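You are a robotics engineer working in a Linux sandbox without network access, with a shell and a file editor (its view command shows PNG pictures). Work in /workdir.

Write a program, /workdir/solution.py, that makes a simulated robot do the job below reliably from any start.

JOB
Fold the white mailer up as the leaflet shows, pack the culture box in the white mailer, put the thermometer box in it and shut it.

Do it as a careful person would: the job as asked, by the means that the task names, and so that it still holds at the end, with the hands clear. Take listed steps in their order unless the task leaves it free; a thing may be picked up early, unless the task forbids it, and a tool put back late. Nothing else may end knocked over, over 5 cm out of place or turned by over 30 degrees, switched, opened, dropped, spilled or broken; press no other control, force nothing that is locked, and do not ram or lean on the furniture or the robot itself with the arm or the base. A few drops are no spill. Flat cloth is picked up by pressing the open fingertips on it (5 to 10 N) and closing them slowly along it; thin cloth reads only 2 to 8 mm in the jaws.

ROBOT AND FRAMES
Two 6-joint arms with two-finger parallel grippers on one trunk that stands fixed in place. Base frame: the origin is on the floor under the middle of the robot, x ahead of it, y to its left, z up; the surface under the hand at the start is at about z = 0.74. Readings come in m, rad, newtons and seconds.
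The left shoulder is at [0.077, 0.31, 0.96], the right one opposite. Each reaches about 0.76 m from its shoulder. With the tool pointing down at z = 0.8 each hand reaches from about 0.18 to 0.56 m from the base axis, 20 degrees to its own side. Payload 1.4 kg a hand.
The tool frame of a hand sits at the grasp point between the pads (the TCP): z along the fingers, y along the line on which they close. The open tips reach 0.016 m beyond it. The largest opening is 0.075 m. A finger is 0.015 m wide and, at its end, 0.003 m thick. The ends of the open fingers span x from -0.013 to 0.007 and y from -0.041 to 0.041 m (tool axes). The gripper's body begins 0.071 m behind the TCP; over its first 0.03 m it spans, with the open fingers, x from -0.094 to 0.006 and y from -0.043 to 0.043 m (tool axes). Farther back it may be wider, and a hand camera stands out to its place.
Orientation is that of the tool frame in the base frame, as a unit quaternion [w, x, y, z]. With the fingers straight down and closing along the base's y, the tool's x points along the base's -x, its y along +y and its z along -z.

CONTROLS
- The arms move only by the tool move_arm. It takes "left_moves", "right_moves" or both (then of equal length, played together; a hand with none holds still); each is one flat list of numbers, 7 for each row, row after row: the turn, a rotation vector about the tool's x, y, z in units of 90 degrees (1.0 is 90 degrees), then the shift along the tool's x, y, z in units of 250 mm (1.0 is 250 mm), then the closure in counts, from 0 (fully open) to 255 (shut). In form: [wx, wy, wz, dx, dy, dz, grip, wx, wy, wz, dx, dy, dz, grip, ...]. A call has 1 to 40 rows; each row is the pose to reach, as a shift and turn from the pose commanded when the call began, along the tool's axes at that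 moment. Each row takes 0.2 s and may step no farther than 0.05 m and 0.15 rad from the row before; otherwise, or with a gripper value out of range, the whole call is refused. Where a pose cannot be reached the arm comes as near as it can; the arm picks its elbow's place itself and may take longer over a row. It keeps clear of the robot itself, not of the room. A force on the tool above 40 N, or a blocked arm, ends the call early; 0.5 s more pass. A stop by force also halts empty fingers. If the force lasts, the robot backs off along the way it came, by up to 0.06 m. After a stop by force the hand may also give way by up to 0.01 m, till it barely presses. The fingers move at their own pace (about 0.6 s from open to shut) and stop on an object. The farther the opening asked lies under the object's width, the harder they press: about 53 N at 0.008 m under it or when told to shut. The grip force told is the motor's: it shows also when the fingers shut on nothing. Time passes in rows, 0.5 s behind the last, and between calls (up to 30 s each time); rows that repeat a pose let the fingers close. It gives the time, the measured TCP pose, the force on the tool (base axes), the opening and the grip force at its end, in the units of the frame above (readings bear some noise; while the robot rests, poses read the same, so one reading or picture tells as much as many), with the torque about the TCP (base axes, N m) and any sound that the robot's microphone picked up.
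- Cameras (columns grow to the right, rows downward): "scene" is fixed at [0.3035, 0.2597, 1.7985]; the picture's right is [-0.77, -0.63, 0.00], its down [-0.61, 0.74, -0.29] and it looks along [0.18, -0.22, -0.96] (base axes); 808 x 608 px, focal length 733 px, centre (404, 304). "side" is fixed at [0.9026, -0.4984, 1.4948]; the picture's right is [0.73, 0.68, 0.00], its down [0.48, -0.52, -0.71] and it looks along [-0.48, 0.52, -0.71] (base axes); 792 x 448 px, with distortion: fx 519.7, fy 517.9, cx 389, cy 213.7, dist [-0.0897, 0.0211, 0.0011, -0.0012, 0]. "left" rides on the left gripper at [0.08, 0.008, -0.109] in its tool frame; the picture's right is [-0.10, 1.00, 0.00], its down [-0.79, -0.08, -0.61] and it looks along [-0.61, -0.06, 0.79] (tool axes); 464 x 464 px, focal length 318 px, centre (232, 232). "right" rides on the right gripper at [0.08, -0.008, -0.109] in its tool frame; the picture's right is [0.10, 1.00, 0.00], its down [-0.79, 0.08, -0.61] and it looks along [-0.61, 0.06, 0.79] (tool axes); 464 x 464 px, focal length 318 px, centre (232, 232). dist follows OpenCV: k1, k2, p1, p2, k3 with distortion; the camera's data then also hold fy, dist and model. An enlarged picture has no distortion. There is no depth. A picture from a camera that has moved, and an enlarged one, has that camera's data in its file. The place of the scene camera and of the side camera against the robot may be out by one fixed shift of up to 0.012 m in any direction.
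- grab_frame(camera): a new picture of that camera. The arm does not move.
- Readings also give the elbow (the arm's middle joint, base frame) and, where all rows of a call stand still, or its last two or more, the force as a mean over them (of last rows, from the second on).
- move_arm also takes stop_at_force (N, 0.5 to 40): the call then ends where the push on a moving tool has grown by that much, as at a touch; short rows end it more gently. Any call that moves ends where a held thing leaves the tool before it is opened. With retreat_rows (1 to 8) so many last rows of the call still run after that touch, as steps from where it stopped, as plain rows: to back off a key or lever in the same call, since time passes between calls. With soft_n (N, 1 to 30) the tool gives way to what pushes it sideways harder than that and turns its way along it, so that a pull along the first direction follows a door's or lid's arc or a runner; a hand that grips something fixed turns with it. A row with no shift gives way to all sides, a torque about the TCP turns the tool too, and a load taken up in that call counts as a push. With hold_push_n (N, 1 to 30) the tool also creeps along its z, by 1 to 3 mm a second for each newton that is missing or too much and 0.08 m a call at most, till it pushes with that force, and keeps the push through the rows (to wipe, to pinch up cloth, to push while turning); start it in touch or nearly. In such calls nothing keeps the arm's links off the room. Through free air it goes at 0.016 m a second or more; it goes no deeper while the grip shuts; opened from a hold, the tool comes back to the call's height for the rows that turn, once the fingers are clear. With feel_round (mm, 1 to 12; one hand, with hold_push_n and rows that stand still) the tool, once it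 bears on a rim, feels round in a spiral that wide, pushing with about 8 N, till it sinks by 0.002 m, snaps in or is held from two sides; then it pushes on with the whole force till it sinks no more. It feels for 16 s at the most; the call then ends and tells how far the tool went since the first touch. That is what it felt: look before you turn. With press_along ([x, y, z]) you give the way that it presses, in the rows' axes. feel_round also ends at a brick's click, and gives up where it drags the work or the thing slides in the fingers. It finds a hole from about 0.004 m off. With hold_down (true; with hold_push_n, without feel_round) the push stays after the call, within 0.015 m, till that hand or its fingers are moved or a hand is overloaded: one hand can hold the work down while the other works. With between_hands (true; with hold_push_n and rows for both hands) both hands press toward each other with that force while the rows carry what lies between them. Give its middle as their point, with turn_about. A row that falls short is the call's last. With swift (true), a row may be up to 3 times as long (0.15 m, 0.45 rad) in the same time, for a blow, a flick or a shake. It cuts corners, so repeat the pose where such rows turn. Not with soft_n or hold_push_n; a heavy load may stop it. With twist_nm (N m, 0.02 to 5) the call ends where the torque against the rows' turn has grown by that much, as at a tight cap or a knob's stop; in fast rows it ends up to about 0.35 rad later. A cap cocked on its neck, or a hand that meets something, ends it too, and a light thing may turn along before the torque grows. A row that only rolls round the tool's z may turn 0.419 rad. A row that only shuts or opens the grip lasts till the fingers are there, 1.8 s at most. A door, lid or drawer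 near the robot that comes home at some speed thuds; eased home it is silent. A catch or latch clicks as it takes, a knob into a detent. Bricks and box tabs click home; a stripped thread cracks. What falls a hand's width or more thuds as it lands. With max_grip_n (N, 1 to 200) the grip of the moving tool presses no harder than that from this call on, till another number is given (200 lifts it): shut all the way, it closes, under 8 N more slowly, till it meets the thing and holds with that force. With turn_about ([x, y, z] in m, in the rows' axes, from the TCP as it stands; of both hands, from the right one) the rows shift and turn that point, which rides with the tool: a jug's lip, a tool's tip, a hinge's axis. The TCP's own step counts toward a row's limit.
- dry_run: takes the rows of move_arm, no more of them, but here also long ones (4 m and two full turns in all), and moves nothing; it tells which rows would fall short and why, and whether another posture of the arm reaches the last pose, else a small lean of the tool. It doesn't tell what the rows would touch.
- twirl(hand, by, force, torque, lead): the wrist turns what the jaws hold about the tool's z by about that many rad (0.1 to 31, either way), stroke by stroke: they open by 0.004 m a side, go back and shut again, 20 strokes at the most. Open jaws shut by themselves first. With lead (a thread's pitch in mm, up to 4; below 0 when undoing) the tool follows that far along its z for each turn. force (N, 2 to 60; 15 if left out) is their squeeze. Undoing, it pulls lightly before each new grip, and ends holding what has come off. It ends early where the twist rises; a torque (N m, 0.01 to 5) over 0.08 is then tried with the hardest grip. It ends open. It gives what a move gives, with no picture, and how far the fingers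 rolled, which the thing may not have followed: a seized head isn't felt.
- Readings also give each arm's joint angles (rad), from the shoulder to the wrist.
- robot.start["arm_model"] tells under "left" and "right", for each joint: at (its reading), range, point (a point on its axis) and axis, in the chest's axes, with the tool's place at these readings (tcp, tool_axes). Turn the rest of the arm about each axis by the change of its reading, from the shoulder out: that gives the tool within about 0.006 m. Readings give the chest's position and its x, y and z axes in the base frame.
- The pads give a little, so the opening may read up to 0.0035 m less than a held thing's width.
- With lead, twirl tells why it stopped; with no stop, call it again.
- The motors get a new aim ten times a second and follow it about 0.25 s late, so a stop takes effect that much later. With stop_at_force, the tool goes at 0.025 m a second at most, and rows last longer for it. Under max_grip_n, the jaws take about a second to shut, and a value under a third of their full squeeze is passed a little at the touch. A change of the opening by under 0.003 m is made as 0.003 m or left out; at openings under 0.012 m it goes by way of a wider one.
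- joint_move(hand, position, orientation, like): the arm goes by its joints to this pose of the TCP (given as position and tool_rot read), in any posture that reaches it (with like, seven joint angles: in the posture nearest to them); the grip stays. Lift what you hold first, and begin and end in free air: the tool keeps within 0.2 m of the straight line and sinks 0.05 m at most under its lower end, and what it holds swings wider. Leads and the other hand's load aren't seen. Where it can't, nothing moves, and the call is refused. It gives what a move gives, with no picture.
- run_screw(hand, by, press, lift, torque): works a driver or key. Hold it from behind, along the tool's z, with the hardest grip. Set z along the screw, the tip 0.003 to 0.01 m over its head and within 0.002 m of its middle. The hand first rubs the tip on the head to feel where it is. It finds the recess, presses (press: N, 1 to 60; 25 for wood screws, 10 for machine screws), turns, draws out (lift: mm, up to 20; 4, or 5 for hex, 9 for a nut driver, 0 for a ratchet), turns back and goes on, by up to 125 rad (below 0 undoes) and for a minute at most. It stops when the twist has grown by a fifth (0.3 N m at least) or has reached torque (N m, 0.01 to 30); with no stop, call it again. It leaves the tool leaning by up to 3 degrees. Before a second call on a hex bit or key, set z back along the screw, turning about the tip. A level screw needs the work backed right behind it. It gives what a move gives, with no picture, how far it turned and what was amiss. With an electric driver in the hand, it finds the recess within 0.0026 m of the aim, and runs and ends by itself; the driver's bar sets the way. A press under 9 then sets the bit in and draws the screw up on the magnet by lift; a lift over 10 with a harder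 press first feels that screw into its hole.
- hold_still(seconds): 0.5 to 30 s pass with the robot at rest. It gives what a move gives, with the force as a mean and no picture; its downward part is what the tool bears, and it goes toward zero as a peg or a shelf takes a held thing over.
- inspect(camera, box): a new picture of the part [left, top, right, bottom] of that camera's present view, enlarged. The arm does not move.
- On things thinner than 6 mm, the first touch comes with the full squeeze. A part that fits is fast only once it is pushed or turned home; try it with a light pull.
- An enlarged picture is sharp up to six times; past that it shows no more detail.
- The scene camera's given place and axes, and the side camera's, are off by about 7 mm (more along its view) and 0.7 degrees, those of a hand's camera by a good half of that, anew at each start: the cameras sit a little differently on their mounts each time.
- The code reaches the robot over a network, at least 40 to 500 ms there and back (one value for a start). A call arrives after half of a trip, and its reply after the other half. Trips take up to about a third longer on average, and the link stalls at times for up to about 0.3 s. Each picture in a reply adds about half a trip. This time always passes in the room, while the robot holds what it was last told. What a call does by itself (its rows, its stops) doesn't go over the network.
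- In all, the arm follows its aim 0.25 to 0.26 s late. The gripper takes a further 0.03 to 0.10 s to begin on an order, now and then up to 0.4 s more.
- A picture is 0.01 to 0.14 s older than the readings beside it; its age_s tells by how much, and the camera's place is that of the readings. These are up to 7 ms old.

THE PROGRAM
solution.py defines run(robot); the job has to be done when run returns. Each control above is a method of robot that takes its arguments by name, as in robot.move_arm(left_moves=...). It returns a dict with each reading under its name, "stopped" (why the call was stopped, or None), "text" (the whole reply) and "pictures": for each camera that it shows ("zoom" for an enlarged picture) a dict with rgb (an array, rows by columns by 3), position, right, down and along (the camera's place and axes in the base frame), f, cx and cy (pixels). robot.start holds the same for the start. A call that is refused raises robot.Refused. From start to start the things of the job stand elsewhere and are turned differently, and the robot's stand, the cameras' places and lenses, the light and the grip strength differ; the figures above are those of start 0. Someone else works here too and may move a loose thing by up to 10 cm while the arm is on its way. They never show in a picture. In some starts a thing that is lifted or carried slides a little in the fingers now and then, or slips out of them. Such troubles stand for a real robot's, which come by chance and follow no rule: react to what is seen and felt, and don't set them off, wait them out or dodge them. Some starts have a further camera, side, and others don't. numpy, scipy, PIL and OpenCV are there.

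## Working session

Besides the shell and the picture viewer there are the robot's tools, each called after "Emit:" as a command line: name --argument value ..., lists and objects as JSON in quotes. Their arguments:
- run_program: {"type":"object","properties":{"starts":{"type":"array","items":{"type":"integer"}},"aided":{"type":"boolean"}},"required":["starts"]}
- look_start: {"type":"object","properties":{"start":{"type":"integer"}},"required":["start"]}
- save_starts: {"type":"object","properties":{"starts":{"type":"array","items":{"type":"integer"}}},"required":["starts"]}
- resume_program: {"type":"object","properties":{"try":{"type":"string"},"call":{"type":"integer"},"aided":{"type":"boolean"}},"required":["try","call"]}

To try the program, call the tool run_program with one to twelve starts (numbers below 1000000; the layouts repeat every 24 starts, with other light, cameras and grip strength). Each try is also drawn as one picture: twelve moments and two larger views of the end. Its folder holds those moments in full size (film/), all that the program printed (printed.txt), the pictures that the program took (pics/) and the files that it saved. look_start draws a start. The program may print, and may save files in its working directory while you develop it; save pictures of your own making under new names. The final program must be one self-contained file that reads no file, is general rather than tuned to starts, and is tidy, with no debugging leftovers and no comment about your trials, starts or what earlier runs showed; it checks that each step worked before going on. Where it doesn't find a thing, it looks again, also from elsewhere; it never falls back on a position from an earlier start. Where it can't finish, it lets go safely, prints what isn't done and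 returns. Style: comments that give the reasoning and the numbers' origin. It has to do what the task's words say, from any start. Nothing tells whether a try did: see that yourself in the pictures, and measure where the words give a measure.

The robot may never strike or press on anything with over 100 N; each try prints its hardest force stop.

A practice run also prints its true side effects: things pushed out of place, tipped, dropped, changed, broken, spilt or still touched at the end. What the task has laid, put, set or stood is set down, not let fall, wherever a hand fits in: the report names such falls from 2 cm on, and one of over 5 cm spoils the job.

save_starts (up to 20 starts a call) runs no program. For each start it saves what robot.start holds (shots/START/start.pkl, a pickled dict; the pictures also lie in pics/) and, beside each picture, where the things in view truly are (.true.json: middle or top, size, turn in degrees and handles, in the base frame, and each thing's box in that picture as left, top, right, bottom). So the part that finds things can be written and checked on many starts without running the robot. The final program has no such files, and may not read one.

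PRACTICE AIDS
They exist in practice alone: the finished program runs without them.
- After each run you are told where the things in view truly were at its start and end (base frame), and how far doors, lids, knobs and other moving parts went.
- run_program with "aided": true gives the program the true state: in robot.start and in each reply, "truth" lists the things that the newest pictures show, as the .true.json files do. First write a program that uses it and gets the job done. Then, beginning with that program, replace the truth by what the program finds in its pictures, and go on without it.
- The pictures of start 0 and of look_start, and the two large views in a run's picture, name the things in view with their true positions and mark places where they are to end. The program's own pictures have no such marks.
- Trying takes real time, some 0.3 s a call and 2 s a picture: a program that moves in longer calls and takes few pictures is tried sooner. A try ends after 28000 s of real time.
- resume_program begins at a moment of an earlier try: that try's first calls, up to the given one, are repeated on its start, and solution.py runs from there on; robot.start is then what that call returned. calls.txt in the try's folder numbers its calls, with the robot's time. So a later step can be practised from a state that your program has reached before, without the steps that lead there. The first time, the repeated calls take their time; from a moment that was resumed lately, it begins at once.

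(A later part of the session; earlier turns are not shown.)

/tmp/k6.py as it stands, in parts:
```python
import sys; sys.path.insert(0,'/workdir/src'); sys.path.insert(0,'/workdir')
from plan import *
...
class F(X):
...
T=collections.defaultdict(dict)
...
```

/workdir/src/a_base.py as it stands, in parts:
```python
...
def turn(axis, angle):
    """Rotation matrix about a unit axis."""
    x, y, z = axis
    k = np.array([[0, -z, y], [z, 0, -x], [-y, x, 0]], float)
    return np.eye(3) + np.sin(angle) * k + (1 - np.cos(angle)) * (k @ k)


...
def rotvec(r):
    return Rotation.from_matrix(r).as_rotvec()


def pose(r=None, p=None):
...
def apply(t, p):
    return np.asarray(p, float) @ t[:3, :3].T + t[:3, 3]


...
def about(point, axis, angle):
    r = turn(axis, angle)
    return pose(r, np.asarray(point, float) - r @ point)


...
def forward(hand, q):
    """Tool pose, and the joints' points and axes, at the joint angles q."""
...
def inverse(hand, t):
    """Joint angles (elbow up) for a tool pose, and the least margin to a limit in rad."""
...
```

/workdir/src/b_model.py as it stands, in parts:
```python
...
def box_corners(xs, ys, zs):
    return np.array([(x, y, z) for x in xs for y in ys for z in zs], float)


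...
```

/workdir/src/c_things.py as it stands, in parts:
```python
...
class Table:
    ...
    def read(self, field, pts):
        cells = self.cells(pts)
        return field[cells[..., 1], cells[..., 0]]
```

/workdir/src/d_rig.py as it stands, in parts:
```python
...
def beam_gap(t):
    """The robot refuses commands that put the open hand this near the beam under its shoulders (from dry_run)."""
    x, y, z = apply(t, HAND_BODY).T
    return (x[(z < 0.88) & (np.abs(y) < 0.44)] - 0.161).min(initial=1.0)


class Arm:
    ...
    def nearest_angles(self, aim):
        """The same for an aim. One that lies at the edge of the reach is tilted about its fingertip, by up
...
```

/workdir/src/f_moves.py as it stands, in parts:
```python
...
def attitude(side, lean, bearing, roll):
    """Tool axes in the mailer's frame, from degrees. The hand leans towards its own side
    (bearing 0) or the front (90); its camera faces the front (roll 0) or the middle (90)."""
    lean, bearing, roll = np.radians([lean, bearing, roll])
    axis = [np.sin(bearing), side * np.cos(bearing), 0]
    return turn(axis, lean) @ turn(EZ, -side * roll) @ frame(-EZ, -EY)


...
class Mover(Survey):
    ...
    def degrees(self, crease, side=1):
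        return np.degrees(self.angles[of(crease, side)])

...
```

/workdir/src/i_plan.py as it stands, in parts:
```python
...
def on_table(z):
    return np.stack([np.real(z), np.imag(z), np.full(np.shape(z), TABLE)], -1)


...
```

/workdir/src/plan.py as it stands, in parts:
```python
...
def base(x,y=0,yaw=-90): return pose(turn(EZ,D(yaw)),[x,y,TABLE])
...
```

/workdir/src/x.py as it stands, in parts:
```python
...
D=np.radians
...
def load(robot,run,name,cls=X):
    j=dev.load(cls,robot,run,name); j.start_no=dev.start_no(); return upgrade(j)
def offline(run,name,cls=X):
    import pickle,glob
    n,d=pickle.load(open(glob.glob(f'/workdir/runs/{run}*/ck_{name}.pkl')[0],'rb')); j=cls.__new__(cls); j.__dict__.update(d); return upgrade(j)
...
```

```bash
cd /workdir && for f in runs/09[2-9]*/trace.txt runs/100*/trace.txt; do echo -n "$f: "; grep "latch_side" $f | awk '{for(i=1;i<=NF;i++) if($i ~ /^w[0-9]/) {printf "%s ", $i}}' | sed 's/w30\/0 w30\/0/|/g'; echo; done; grep -h "hold_front" runs/100*/trace.txt | grep -o "w[0-9]/[0-9]*" | sort | uniq -c; sed -n 1,147p src/a_base.py | tail -90
```

```text
runs/092_start216/trace.txt: w8/53 w9/18 w9/16 w9/17 | w8/53 w9/18 w9/18 w9/17 | 
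runs/092_start217/trace.txt: w8/53 w9/16 w9/16 w9/17 w9/17 w9/17 | w8/53 w9/17 w9/17 w9/17 w9/17 | 
runs/092_start222/trace.txt: w8/56 w9/17 w9/18 w9/18 w9/17 w9/16 w29/0 w29/0 w8/56 w9/18 w9/17 w9/16 w29/0 w29/0 
runs/093_start216/trace.txt: 
runs/094_start216/trace.txt: 
runs/095_start216/trace.txt: 
runs/096_start247/trace.txt: 
runs/096_start249/trace.txt: w9/53 w9/16 w9/17 w9/16 w9/15 | w9/54 w9/16 w9/16 w9/15 | 
runs/096_start251/trace.txt: 
runs/096_start252/trace.txt: w8/53 w9/18 w9/16 w9/16 w9/16 | w8/52 w9/18 w9/16 w9/16 w9/15 w9/16 | 
runs/097_start252/trace.txt: 
runs/098_start252/trace.txt: 
runs/099_start252/trace.txt: 
runs/100_start247/trace.txt: w8/47 w9/14 w9/15 w9/15 w9/15 | w8/58 w9/15 w9/16 w9/15 | 
runs/100_start251/trace.txt: w8/58 w9/15 w9/16 w9/15 w9/15 | w8/56 w9/15 w9/16 w9/16 w9/16 | 
runs/100_start253/trace.txt: 
runs/100_start254/trace.txt: w9/41 w8/41 w9/41 w9/41 w9/41 w9/41 | w8/45 w8/45 w8/45 w8/45 w8/45 w8/45 | w8/60 w9/15 w9/15 w9/16 w9/16 w9/16 | w8/58 w9/15 w9/16 w9/17 w9/16 | 
      1 w0/45
     20 w2/58
      1 w2/59
     13 w2/60
      2 w2/61
      2 w3/58
      2 w3/60
def apply(t, p):
    return np.asarray(p, float) @ t[:3, :3].T + t[:3, 3]


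def twist(v):
    """Pose from six numbers: a rotation vector and a shift."""
    return pose(rotmat(v[:3]), v[3:6])


def about(point, axis, angle):
    r = turn(axis, angle)
    return pose(r, np.asarray(point, float) - r @ point)


def frame(z, x):
    """Tool axes with the fingers along z and the camera's side towards x."""
    z = unit(z)
    x = unit(np.asarray(x, float) - z * np.dot(x, z))
    return np.stack([x, np.cross(z, x), z], 1)


def blend(a, b, s):
    r = a[:3, :3] @ rotmat(s * rotvec(a[:3, :3].T @ b[:3, :3]))
    return pose(r, a[:3, 3] + s * (b[:3, 3] - a[:3, 3]))


def apart(a, b):
    """Distance and angle between two poses."""
    c = (np.trace(a[:3, :3].T @ b[:3, :3]) - 1) / 2
    return np.linalg.norm(a[:3, 3] - b[:3, 3]), np.arccos(np.clip(c, -1, 1))


def wrap(a):
    return (a + np.pi) % (2 * np.pi) - np.pi


# ---------------------------------------------------------------- the arms
# The links are those of robot.start["arm_model"], turned to the joint angles
# Q_REF: upper arm upright, forearm level, fingers straight down.
Q_REF = np.array([0, 0, np.pi / 2, np.pi / 2, np.pi / 2, 0])
Q_MIN = np.array([-2.583, -1.536, 0.035, -1.536, 0.035, -2.059])
Q_MAX = np.array([3.019, 2.059, 3.054, 1.536, 3.107, 2.059])
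R_DOWN = np.diag([-1.0, 1.0, -1.0])
WRIST_IN_TOOL = np.array([-0.044, 0.0, -0.1663])
UPPER, FORE, FORE_BEND = 0.264, np.hypot(0.245, 0.06), np.arctan2(0.06, 0.245)


def joint_lines(hand):
    s = SIDE[hand]
    points = np.array([[0.06, 0.3 * s, 0.96], [0.08, 0.3 * s, 0.96], [0.08, 0.3 * s, 1.224],
                       [0.325, 0.3 * s, 1.284], [0.325, 0.3 * s, 1.21], [0.325, 0.3 * s, 1.21]])
    axes = np.array([-s * EZ, EY, EY, EY, s * EX, s * EZ])
    return points, axes


LINES = {hand: joint_lines(hand) for hand in HANDS}


def forward(hand, q):
    """Tool pose, and the joints' points and axes, at the joint angles q."""
    points, axes = LINES[hand]
    r, p = np.eye(3), np.zeros(3)
    pts, axs = np.zeros((6, 3)), np.zeros((6, 3))
    for i in range(6):
        pts[i], axs[i] = r @ points[i] + p, r @ axes[i]
        r = r @ turn(axes[i], q[i] - Q_REF[i])
        p = pts[i] - r @ points[i]
    r = r @ R_DOWN
    return pose(r, pts[5] - r @ WRIST_IN_TOOL), pts, axs


def inverse(hand, t):
    """Joint angles (elbow up) for a tool pose, and the least margin to a limit in rad."""
    s = SIDE[hand]
    w = apply(t, WRIST_IN_TOOL) - LINES[hand][0][0]
    yaw = np.arctan2(w[1], w[0])
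    m = turn(EZ, -yaw) @ t[:3, :3] @ R_DOWN
    pitch = np.arctan2(m[0, 2], m[2, 2])
    lean = -np.arcsin(np.clip(m[1, 2], -1, 1))
    roll = np.arctan2(m[1, 0], m[1, 1])
    x = np.hypot(w[0], w[1]) - 0.02 + 0.074 * np.sin(pitch)
    z = w[2] + 0.074 * np.cos(pitch)
    d = np.hypot(x, z)
    spare = UPPER + FORE - d
    d = np.clip(d, 0.02, UPPER + FORE - 1e-6)
    q2 = np.arctan2(x, z) - np.arccos((UPPER ** 2 + d * d - FORE ** 2) / (2 * UPPER * d))
    q3 = np.pi - np.arccos((UPPER ** 2 + FORE ** 2 - d * d) / (2 * UPPER * FORE)) + FORE_BEND
    q = np.array([-s * yaw, q2, q3, pitch - q2 - q3 + np.pi, s * lean + np.pi / 2, s * roll])
    # A stretched elbow counts as a limit too: 0.01 m of spare reach is worth 0.1 rad.
    return q, min((q - Q_MIN).min(), (Q_MAX - q).min(), 10 * spare)
```

```bash
cd /workdir && cat > /tmp/n3.py <<'E'
import sys; sys.path.insert(0,'/workdir/src')
from x import *
j=offline('100_start253','laid'); print(j.base[:3,3]*1000,j.goal); arm=j.arms['right']; print(arm.errors*1000)
print([round(j.table.read(j.table.room,on_table(x-1j*SPARSE_RIM)).min()*1000) for x in np.arange(.345,.39,.005)])
side=1; outward=np.array([0,-1.,0]); upright=attitude(1,18,0,-90); finger=-side*np.sign(upright[:,1]@outward)
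for deg in (-3.5,10,25,42):
  for f in (0,8,15,22):
    aim=j.at(1,(70,-51,3),turn(np.cross(outward,EZ),D(deg))@upright,69,finger,(0,0,-f))
    q,_=arm.nearest_angles(aim); t,pts,axes=forward('right',q); lead=np.cross(axes,apply(t,[0,aim.y,TIP_Z])-pts)@aim.push/arm.STIFFNESS
    t=forward('right',q+lead)[0]; P=apply(t,HAND_BODY); i=P[:,0].argmin()
    points,ax=LINES['right']; T=np.eye(4); F=[]
    for k in range(5): T=T@about(points[k],ax[k],(q+lead)[k]-Q_REF[k]); F.append(T@pose(None,[0,-.3,0]))
    L={n:apply(F[v[0]],box_corners(*v[1:])) for n,v in clear.LB.items()}
    print(deg,f,'gap',round(beam_gap(t)*1000),'min',P[i]*1000,clear.PN[i//8],'tip',apply(t,[0,0,.016])*1000,{n:tuple(np.round(p[p[:,0].argmin()]*1000)) for n,p in L.items() if n in('j4','grip')}.__repr__().replace('np.float64',''),np.degrees(q+lead))
E
python /tmp/n3.py; sed -n 130,135p runs/100_start253/calls.txt; cat /tmp/k6.py; ls runs | sed -n 60,80p
```

```text
[356.3   3.8 740. ] 0.355
[  4.4   9.8  -1.2  18.6   2.3 125.7   0.    0.7   0.3  10.2  10.6  -0.   -2.6  -1.5  -0.3  -1.4  -1.9  -1.1  -1.  -12.9   2.5   0.3  -2.1   0.8]
[30, 25, 20, 15, 10, 5, 0, 0, 0, 0]
-3.5 0 gap 35 min [195.9  -5.2 873.5] rail tip [276.3 -55.1 743.2] {'j4': ((183.0), (-99.0), (1021.0)), 'grip': ((212.0), (-90.0), (957.0))} [ 48.8  23.7 133.5   4.9  80.7 -45.2]
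-3.5 8 gap 22 min [183.3 -10.9 835.7] rail tip [250.9 -77.6 726.5] {'j4': ((182.0), (-100.0), (1013.0)), 'grip': ((206.0), (-66.0), (836.0))} [ 48.8  25.7 135.    7.8  79.6 -44.2]
-3.5 15 gap 9 min [169.8 -23.1 817.9] f+2 tip [228.3 -97.9 715.1] {'j4': ((181.0), (-101.0), (1006.0)), 'grip': ((193.0), (-80.0), (827.0))} [ 48.8  27.5 136.3  10.3  78.6 -43.4]
-3.5 22 gap -5 min [156.2 -36.4 808.9] f+2 tip [ 205.4 -118.4  706.7] {'j4': ((180.0), (-102.0), (999.0)), 'grip': ((179.0), (-93.0), (819.0))} [ 48.8  29.3 137.6  12.8  77.5 -42.5]
10 0 gap 63 min [224.3   2.5 865.4] f+2 tip [277.  -56.  749.7] {'j4': ((238.0), (-81.0), (1037.0)), 'grip': ((248.0), (-50.0), (866.0))} [ 42.7  28.6 122.   21.6  69.7 -49.3]
10 8 gap 53 min [214.2  -7.4 849.9] f+2 tip [259.9 -73.5 735.3] {'j4': ((238.0), (-81.0), (1025.0)), 'grip': ((238.0), (-60.0), (853.0))} [ 42.7  30.6 123.4  22.9  70.1 -48.9]
10 15 gap 43 min [ 203.9 -117.6  812.7] f+2 tip [244.5 -89.2 724.6] {'j4': ((236.0), (-83.0), (943.0)), 'grip': ((228.0), (-70.0), (842.0))} [ 42.7  32.4 124.6  24.1  70.5 -48.6]
10 22 gap 29 min [ 189.9 -112.7  725.8] f+tip tip [ 228.9 -105.2  715.5] {'j4': ((231.0), (-87.0), (933.0)), 'grip': ((219.0), (-79.0), (832.0))} [ 42.7  34.2 125.8  25.2  70.9 -48.2]
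25 0 gap 81 min [241.5 -66.9 769.4] f+tip tip [279.3 -57.2 756.6] {'j4': ((302.0), (-66.0), (967.0)), 'grip': ((282.0), (-48.0), (878.0))} [ 37.2  38.1 106.7  41.4  59.6 -55.6]
25 8 gap 75 min [236.1 -78.5 754.4] f+tip tip [273.7 -69.2 740.8] {'j4': ((299.0), (-68.0), (953.0)), 'grip': ((278.0), (-54.0), (862.0))} [ 37.2  40.1 107.8  40.5  61.6 -55.8]
25 15 gap 70 min [230.9 -89.1 742. ] f+tip tip [268.3 -80.1 727.7] {'j4': ((296.0), (-70.0), (940.0)), 'grip': ((273.0), (-59.0), (848.0))} [ 37.2  41.9 108.8  39.7  63.3 -56. ]
25 22 gap 64 min [ 225.3 -100.1  730.3] f+tip tip [262.5 -91.4 715.3] {'j4': ((293.0), (-73.0), (928.0)), 'grip': ((268.0), (-65.0), (835.0))} [ 37.2  43.6 109.7  38.9  65.  -56.2]
42 0 gap 90 min [251.4 -68.5 786.9] f+tip tip [283.7 -58.5 763.8] {'j4': ((367.0), (-57.0), (954.0)), 'grip': ((325.0), (-44.0), (880.0))} [ 32.5  53.1  85.7  66.3  51.2 -64.7]
42 8 gap 95 min [255.8 -76.5 762.8] f+tip tip [288.8 -65.9 740.8] {'j4': ((366.0), (-58.0), (936.0)), 'grip': ((324.0), (-47.0), (859.0))} [ 32.5  55.   86.4  62.7  54.1 -65.6]
42 15 gap 99 min [259.6 -83.8 742.3] f+tip tip [293.  -72.7 721.3] {'j4': ((364.0), (-59.0), (920.0)), 'grip': ((324.0), (-50.0), (840.0))} [ 32.5  56.8  87.1  59.6  56.7 -66.4]
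42 22 gap 102 min [263.3 -91.4 722.2] f+tip tip [297.1 -79.8 702.2] {'j4': ((362.0), (-60.0), (905.0)), 'grip': ((323.0), (-53.0), (822.0))} [ 32.5  58.5  87.7  56.5  59.3 -67.1]
130 266.1 s move_arm
131 268.2 s move_arm
132 269.7 s move_arm
133 270.7 s move_arm
134 271.7 s joint_move
135 272.7 s move_arm
import sys; sys.path.insert(0,'/workdir/src'); sys.path.insert(0,'/workdir')
from plan import *
import collections
class F(X):
    def follow(j,rest=1,**paths):
        f=sys._getframe(1); names=[]; ln=None
        while f and f.f_code.co_name!='<module>':
            if f.f_code.co_name not in('follow','go','arrive','travel','sweep','<lambda>'): names.append(f.f_code.co_name); ln=ln or f.f_lineno
            f=f.f_back
        for h,p in paths.items():
            a=j.arms[h]; key='.'.join(names[::-1][1:3])+str(ln)+' '+h[0]
            for aim,c in zip(p,j.commands(a,p)):
                pts=apply(forward(h,c[:6])[0],np.concatenate(hand_parts(aim.gap))); g=np.maximum(pts[:,0]-.155,pts[:,2]-.875).min()
                T[key][col]=min(T[key].get(col,(9,9)),(g,a.trunk_gap(aim.t)))
            a.goal=p[-1].towards(p[-1],0); a.q=a.motor_angles(a.goal.t)[0]; a.opening=max(a.goal.gap,abs(a.goal.y)/.522)
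    def flush(j,l=''): pass
T=collections.defaultdict(dict)
def chain(j):
    j.raise_front(); j.lift_lid(); j.raise_back(); j.angles.update(ang(fe=-40,be=-15)); j.fold_ears(1); j.fold_ears(-1)
    for s in (1,-1): j.fold_side(s); j.expect_side(s,LATCHED,FIRM)
    j.boxes={CULTURE:pose(turn(EZ,D(151)),[.42,.42,.749]),THERMOMETER:pose(turn(EZ,D(180)),[.4,-.4,.749])}
    try:
        j.pack(CULTURE); j.boxes[CULTURE]=j.berth(CULTURE,-1,30,29,3); j.pack(THERMOMETER)
    except Trouble as t: print(col,t)
    j.fold_tuck(); j.fold_wing(1); j.fold_wing(-1); j.shut_lid()
cols=[None,'065','061','022','058_start36','058_start60']
for col in cols:
    j=fake(.355); j.__class__=F
    if col:
        try: o=offline(col,'survey')
        except Exception as e: print(col,e); continue
        o.recentre()
        for h in HANDS: j.arms[h].errors=o.arms[h].errors
    chain(j)
print(' '*34,*[str(c).rjust(11) for c in cols])
for k,v in T.items():
    if min(min(m) for m in v.values())<.03: print(k.ljust(34),*[(f'{v[c][0]*1000:.0f}/{v[c][1]*1000:.0f}' if c in v else '').rjust(11) for c in cols])
061_start0
062_start0
063_start0
064_start22
065_start22
066_start22
067_start22
068_start22
069_start22
070_start22
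071_start0
071_start22
072_start0
073_start0
074_start4
075_start4
076_start4
077_start4
078_start4
079_start4
080_start4
```

```bash
cd /workdir && cat > solution.py <<'E'
import sys; sys.path.insert(0,'/workdir/src')
from x import *
def run(robot):
    j=load(robot,'100','laid'); arm=j.arms['right']
    outward=np.array([0,-1.,0]); upright=attitude(1,18,0,-90); finger=-np.sign(upright[:,1]@outward)
    def cmd(f,deg=-3.5):
        aim=j.at(1,(70,-51,3),turn(np.cross(outward,EZ),D(deg))@upright,69,finger,(0,0,-f))
        q,_=arm.nearest_angles(aim); t,pts,axes=forward('right',q); lead=np.cross(axes,apply(t,[0,aim.y,TIP_Z])-pts)@aim.push/arm.STIFFNESS
        return forward('right',q+lead)[0]
    def row(t,g): d=inv(arm.command)@t; return [*(rotvec(d[:3,:3])/(np.pi/2)),*(d[:3,3]/.25),g]
    first=True
    for f,dz in ((22,0),(22,-.02),(22,.03),(8,0),(0,0),(0,.03),(0,.06),(0,.1),(0,.15)):
      for g in (0,255):
        t=pose(None,[0,0,dz])@cmd(f); lo,hi=-.09,.04
        for _ in range(7):
            m=(lo+hi)/2; u=pose(None,[m,0,0])@t
            r=robot.dry_run(right_moves=[float(v) for v in row(pose(None,[.05,0,0])@t,g)+row(u,g)])
            bad='short' in r['text'] and 'body' in r['text']
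            if first: print(m,{k:v for k,v in r.items() if k not in('pictures','truth')})
            lo,hi=(m,hi) if bad else (lo,m)
            if _>2: first=False
        u=pose(None,[hi,0,0])@t; q=inverse('right',u)[0]; points,ax=LINES['right']; T=np.eye(4); F=[]
        for k in range(5): T=T@about(points[k],ax[k],q[k]-Q_REF[k]); F.append(T@pose(None,[0,-.3,0]))
        L={n:apply(F[v[0]],box_corners(*v[1:])) for n,v in clear.LB.items()}
        print(f,dz,g,'shift',round(hi*1000),'gap',round(beam_gap(u)*1000),*[f'{n}{p[p[:,0].argmin()]*1000}' for n,p in L.items() if n in('j4','grip')])
E
```

```text
(no output)
```

Emit:
resume_program --try "100_start253" --call 128 --aided true

```text
start 253: the program ran to its end; ended at 281 s after 126 calls; force stops 0; side effects: none; picture: runs/101_start253/film.png
truly, at the start (base frame, m): white mailer middle [0.392, -0.091, 0.741], turned -45.0 degrees; culture box middle [0.327, 0.203, 0.749], turned 10.0 degrees; white mailer inside top [0.395, -0.088, 0.743], turned -45.0 degrees; thermometer box middle [0.325, -0.383, 0.749], turned -179.0 degrees; white mailer left back ear middle [0.366, 0.064, 0.741], turned to 0.0 degrees (shut 90.0, open 0.0); white mailer left wall top middle [0.272, 0.029, 0.741], turned to 0.0 degrees (shut 90.0, open 0.0); white mailer left outer wall middle [0.296, 0.005, 0.741], turned to 0.0 degrees (shut 90.0, open 0.0); white mailer left inner wall middle [0.247, 0.053, 0.741], turned to 0.0 degrees (shut 90.0, open 0.0); white mailer left lid wing middle [0.441, 0.122, 0.741], turned to 0.0 degrees (shut 90.0, open 0.0); white mailer back wall middle [0.458, -0.025, 0.741], turned to -0.0 degrees (shut 90.0, open 0.0); white mailer left front ear middle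 [0.237, -0.066, 0.741], turned to -0.0 degrees (shut 90.0, open 0.0); white mailer lid middle [0.522, 0.04, 0.741], turned to -0.0 degrees (shut 90.0, open 0.0); white mailer front wall middle [0.326, -0.156, 0.741], turned to 0.0 degrees (shut 90.0, open 0.0); white mailer right front ear middle [0.417, -0.246, 0.741], turned to -0.0 degrees (shut 90.0, open 0.0); white mailer tuck flap middle [0.584, 0.102, 0.741], turned to -0.0 degrees (shut 90.0, open 0.0); white mailer right outer wall middle [0.487, -0.186, 0.741], turned to 0.0 degrees (shut 90.0, open 0.0)
truly, at the end (base frame, m): white mailer middle [0.361, -0.001, 0.742], turned -92.0 degrees; culture box middle [0.363, 0.413, 0.749], turned 0.0 degrees; white mailer inside top [0.365, -0.001, 0.743], turned -92.0 degrees; thermometer box middle [0.364, -0.403, 0.749], turned -180.0 degrees; white mailer right inner wall middle [0.354, -0.205, 0.742], turned to -0.0 degrees (shut 90.0, open 0.0); white mailer left inner wall middle [0.369, 0.203, 0.742], turned to 0.0 degrees (shut 90.0, open 0.0); white mailer right wall top middle [0.355, -0.171, 0.742], turned to 0.0 degrees (shut 90.0, open 0.0); white mailer left wall top middle [0.367, 0.169, 0.742], turned to -0.0 degrees (shut 90.0, open 0.0); white mailer right outer wall middle [0.356, -0.136, 0.742], turned to 0.0 degrees (shut 90.0, open 0.0); white mailer left outer wall middle [0.366, 0.134, 0.742], turned to 0.0 degrees (shut 90.0, open 0.0); white mailer right front ear middle [0.265, -0.125, 0.742], turned to 0.3 degrees (shut 90.0, open 0.0); white mailer left front ear middle [0.274, 0.13, 0.742], turned to 0.0 degrees (shut 90.0, open 0.0); white mailer left back ear middle [0.458, 0.123, 0.742], turned to 0.0 degrees (shut 90.0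, open 0.0); white mailer right back ear middle [0.448, -0.132, 0.742], turned to 0.0 degrees (shut 90.0, open 0.0); white mailer front wall middle [0.269, 0.002, 0.742], turned to 0.0 degrees (shut 90.0, open 0.0); white mailer left lid wing middle [0.551, 0.107, 0.742], turned to 0.0 degrees (shut 90.0, open 0.0)
truly, parts that move: white mailer left back ear turns from 90 (shut) to 0 (open) degrees: 0 at the start, 0 to 0 on the way, 0 at the end; white mailer left wall top turns from 90 (shut) to 0 (open) degrees: 0 at the start, 0 to 0 on the way, -0 at the end; white mailer left outer wall turns from 90 (shut) to 0 (open) degrees: 0 at the start, 0 to 0 on the way, 0 at the end; white mailer left inner wall turns from 90 (shut) to 0 (open) degrees: 0 at the start, 0 to 0 on the way, 0 at the end; white mailer left lid wing turns from 90 (shut) to 0 (open) degrees: 0 at the start, 0 to 0 on the way, 0 at the end; white mailer back wall turns from 90 (shut) to 0 (open) degrees: -0 at the start, -0 to -0 on the way, -0 at the end; white mailer left front ear turns from 90 (shut) to 0 (open) degrees: -0 at the start, -0 to -0 on the way, 0 at the end; white mailer lid turns from 90 (shut) to 0 (open) degrees: -0 at the start, -0 to -0 on the way, 0 at the end
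-0.024999999999999998 {'stopped': None, 'text': "right hand would fall short: row 2 (row 2: the arm would meet the robot's body; short by 0.036 m and 0.0 rad; no clear posture reaches the last pose from here)", 'right hand would fall short': "row 2 (row 2: the arm would meet the robot's body; short by 0.036 m and 0.0 rad; no clear posture reaches the last pose from here)"}
0.0075000000000000015 {'stopped': None, 'text': "right hand would fall short: row 2 (row 2: the arm would meet the robot's body; short by 0.004 m and 0.0 rad; no clear posture reaches the last pose from here; it does with the tool turned by [-0.175, -0.192, 0.0] rad about the base axes)", 'right hand would fall short': "row 2 (row 2: the arm would meet the robot's body; short by 0.004 m and 0.0 rad; no clear posture reaches the last pose from here; it does with the tool turned by [-0.175, -0.192, 0.0] rad about the base axes)"}
0.02375 {'stopped': None, 'text': 'every row is in reach', 'every row is in reach': ''}
0.015625 {'stopped': None, 'text': 'every row is in reach', 'every row is in reach': ''}
22 0 0 shift 9 gap 4 j4[ 189.1 -100.3  999.3] grip[187.7 -92.1 819.7]
22 0 255 shift 9 gap 4 j4[ 189.1 -100.3  999.3] grip[187.7 -92.1 819.7]
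22 -0.02 0 shift 4 gap 0 j4[ 184.8 -101.1  979.2] grip[183.7 -92.6 799.6]
22 -0.02 255 shift 4 gap 0 j4[ 184.8 -101.1  979.2] grip[183.7 -92.6 799.6]
22 0.03 0 shift 9 gap 4 j4[ 189.1 -100.3 1029.3] grip[187.7 -92.1 849.7]
22 0.03 255 shift 9 gap 4 j4[ 189.1 -100.3 1029.3] grip[187.7 -92.1 849.7]
8 0 0 shift -20 gap 2 j4[ 162.6 -104.1 1012.2] grip[186.6 -68.4 835.5]
8 0 255 shift -20 gap 2 j4[ 162.6 -104.1 1012.2] grip[186.6 -68.4 835.5]
0 0 0 shift -36 gap -1 j4[ 149.  -106.8 1019.8] grip[176.7 -93.4 955.7]
0 0 255 shift -36 gap -1 j4[ 149.  -106.8 1019.8] grip[176.7 -93.4 955.7]
0 0.03 0 shift -39 gap -2 j4[ 146.1 -107.5 1049.7] grip[173.8 -93.8 985.5]
0 0.03 255 shift -39 gap -2 j4[ 146.1 -107.5 1049.7] grip[173.8 -93.8 985.5]
0 0.06 0 shift -48 gap 0 j4[ 137.8 -109.8 1079.5] grip[ 164.9  -94.8 1015.2]
0 0.06 255 shift -48 gap 0 j4[ 137.8 -109.8 1079.5] grip[ 164.9  -94.8 1015.2]
0 0.1 0 shift -70 gap -4 j4[ 118.7 -115.1 1119. ] grip[ 144.3  -97.4 1054.3]
0 0.1 255 shift -70 gap -4 j4[ 118.7 -115.1 1119. ] grip[ 144.3  -97.4 1054.3]
0 0.15 0 shift -89 gap 1000 j4[ 102.  -120.1 1168.6] grip[ 125.8  -99.8 1103.6]
0 0.15 255 shift -89 gap 1000 j4[ 102.  -120.1 1168.6] grip[ 125.8  -99.8 1103.6]
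```

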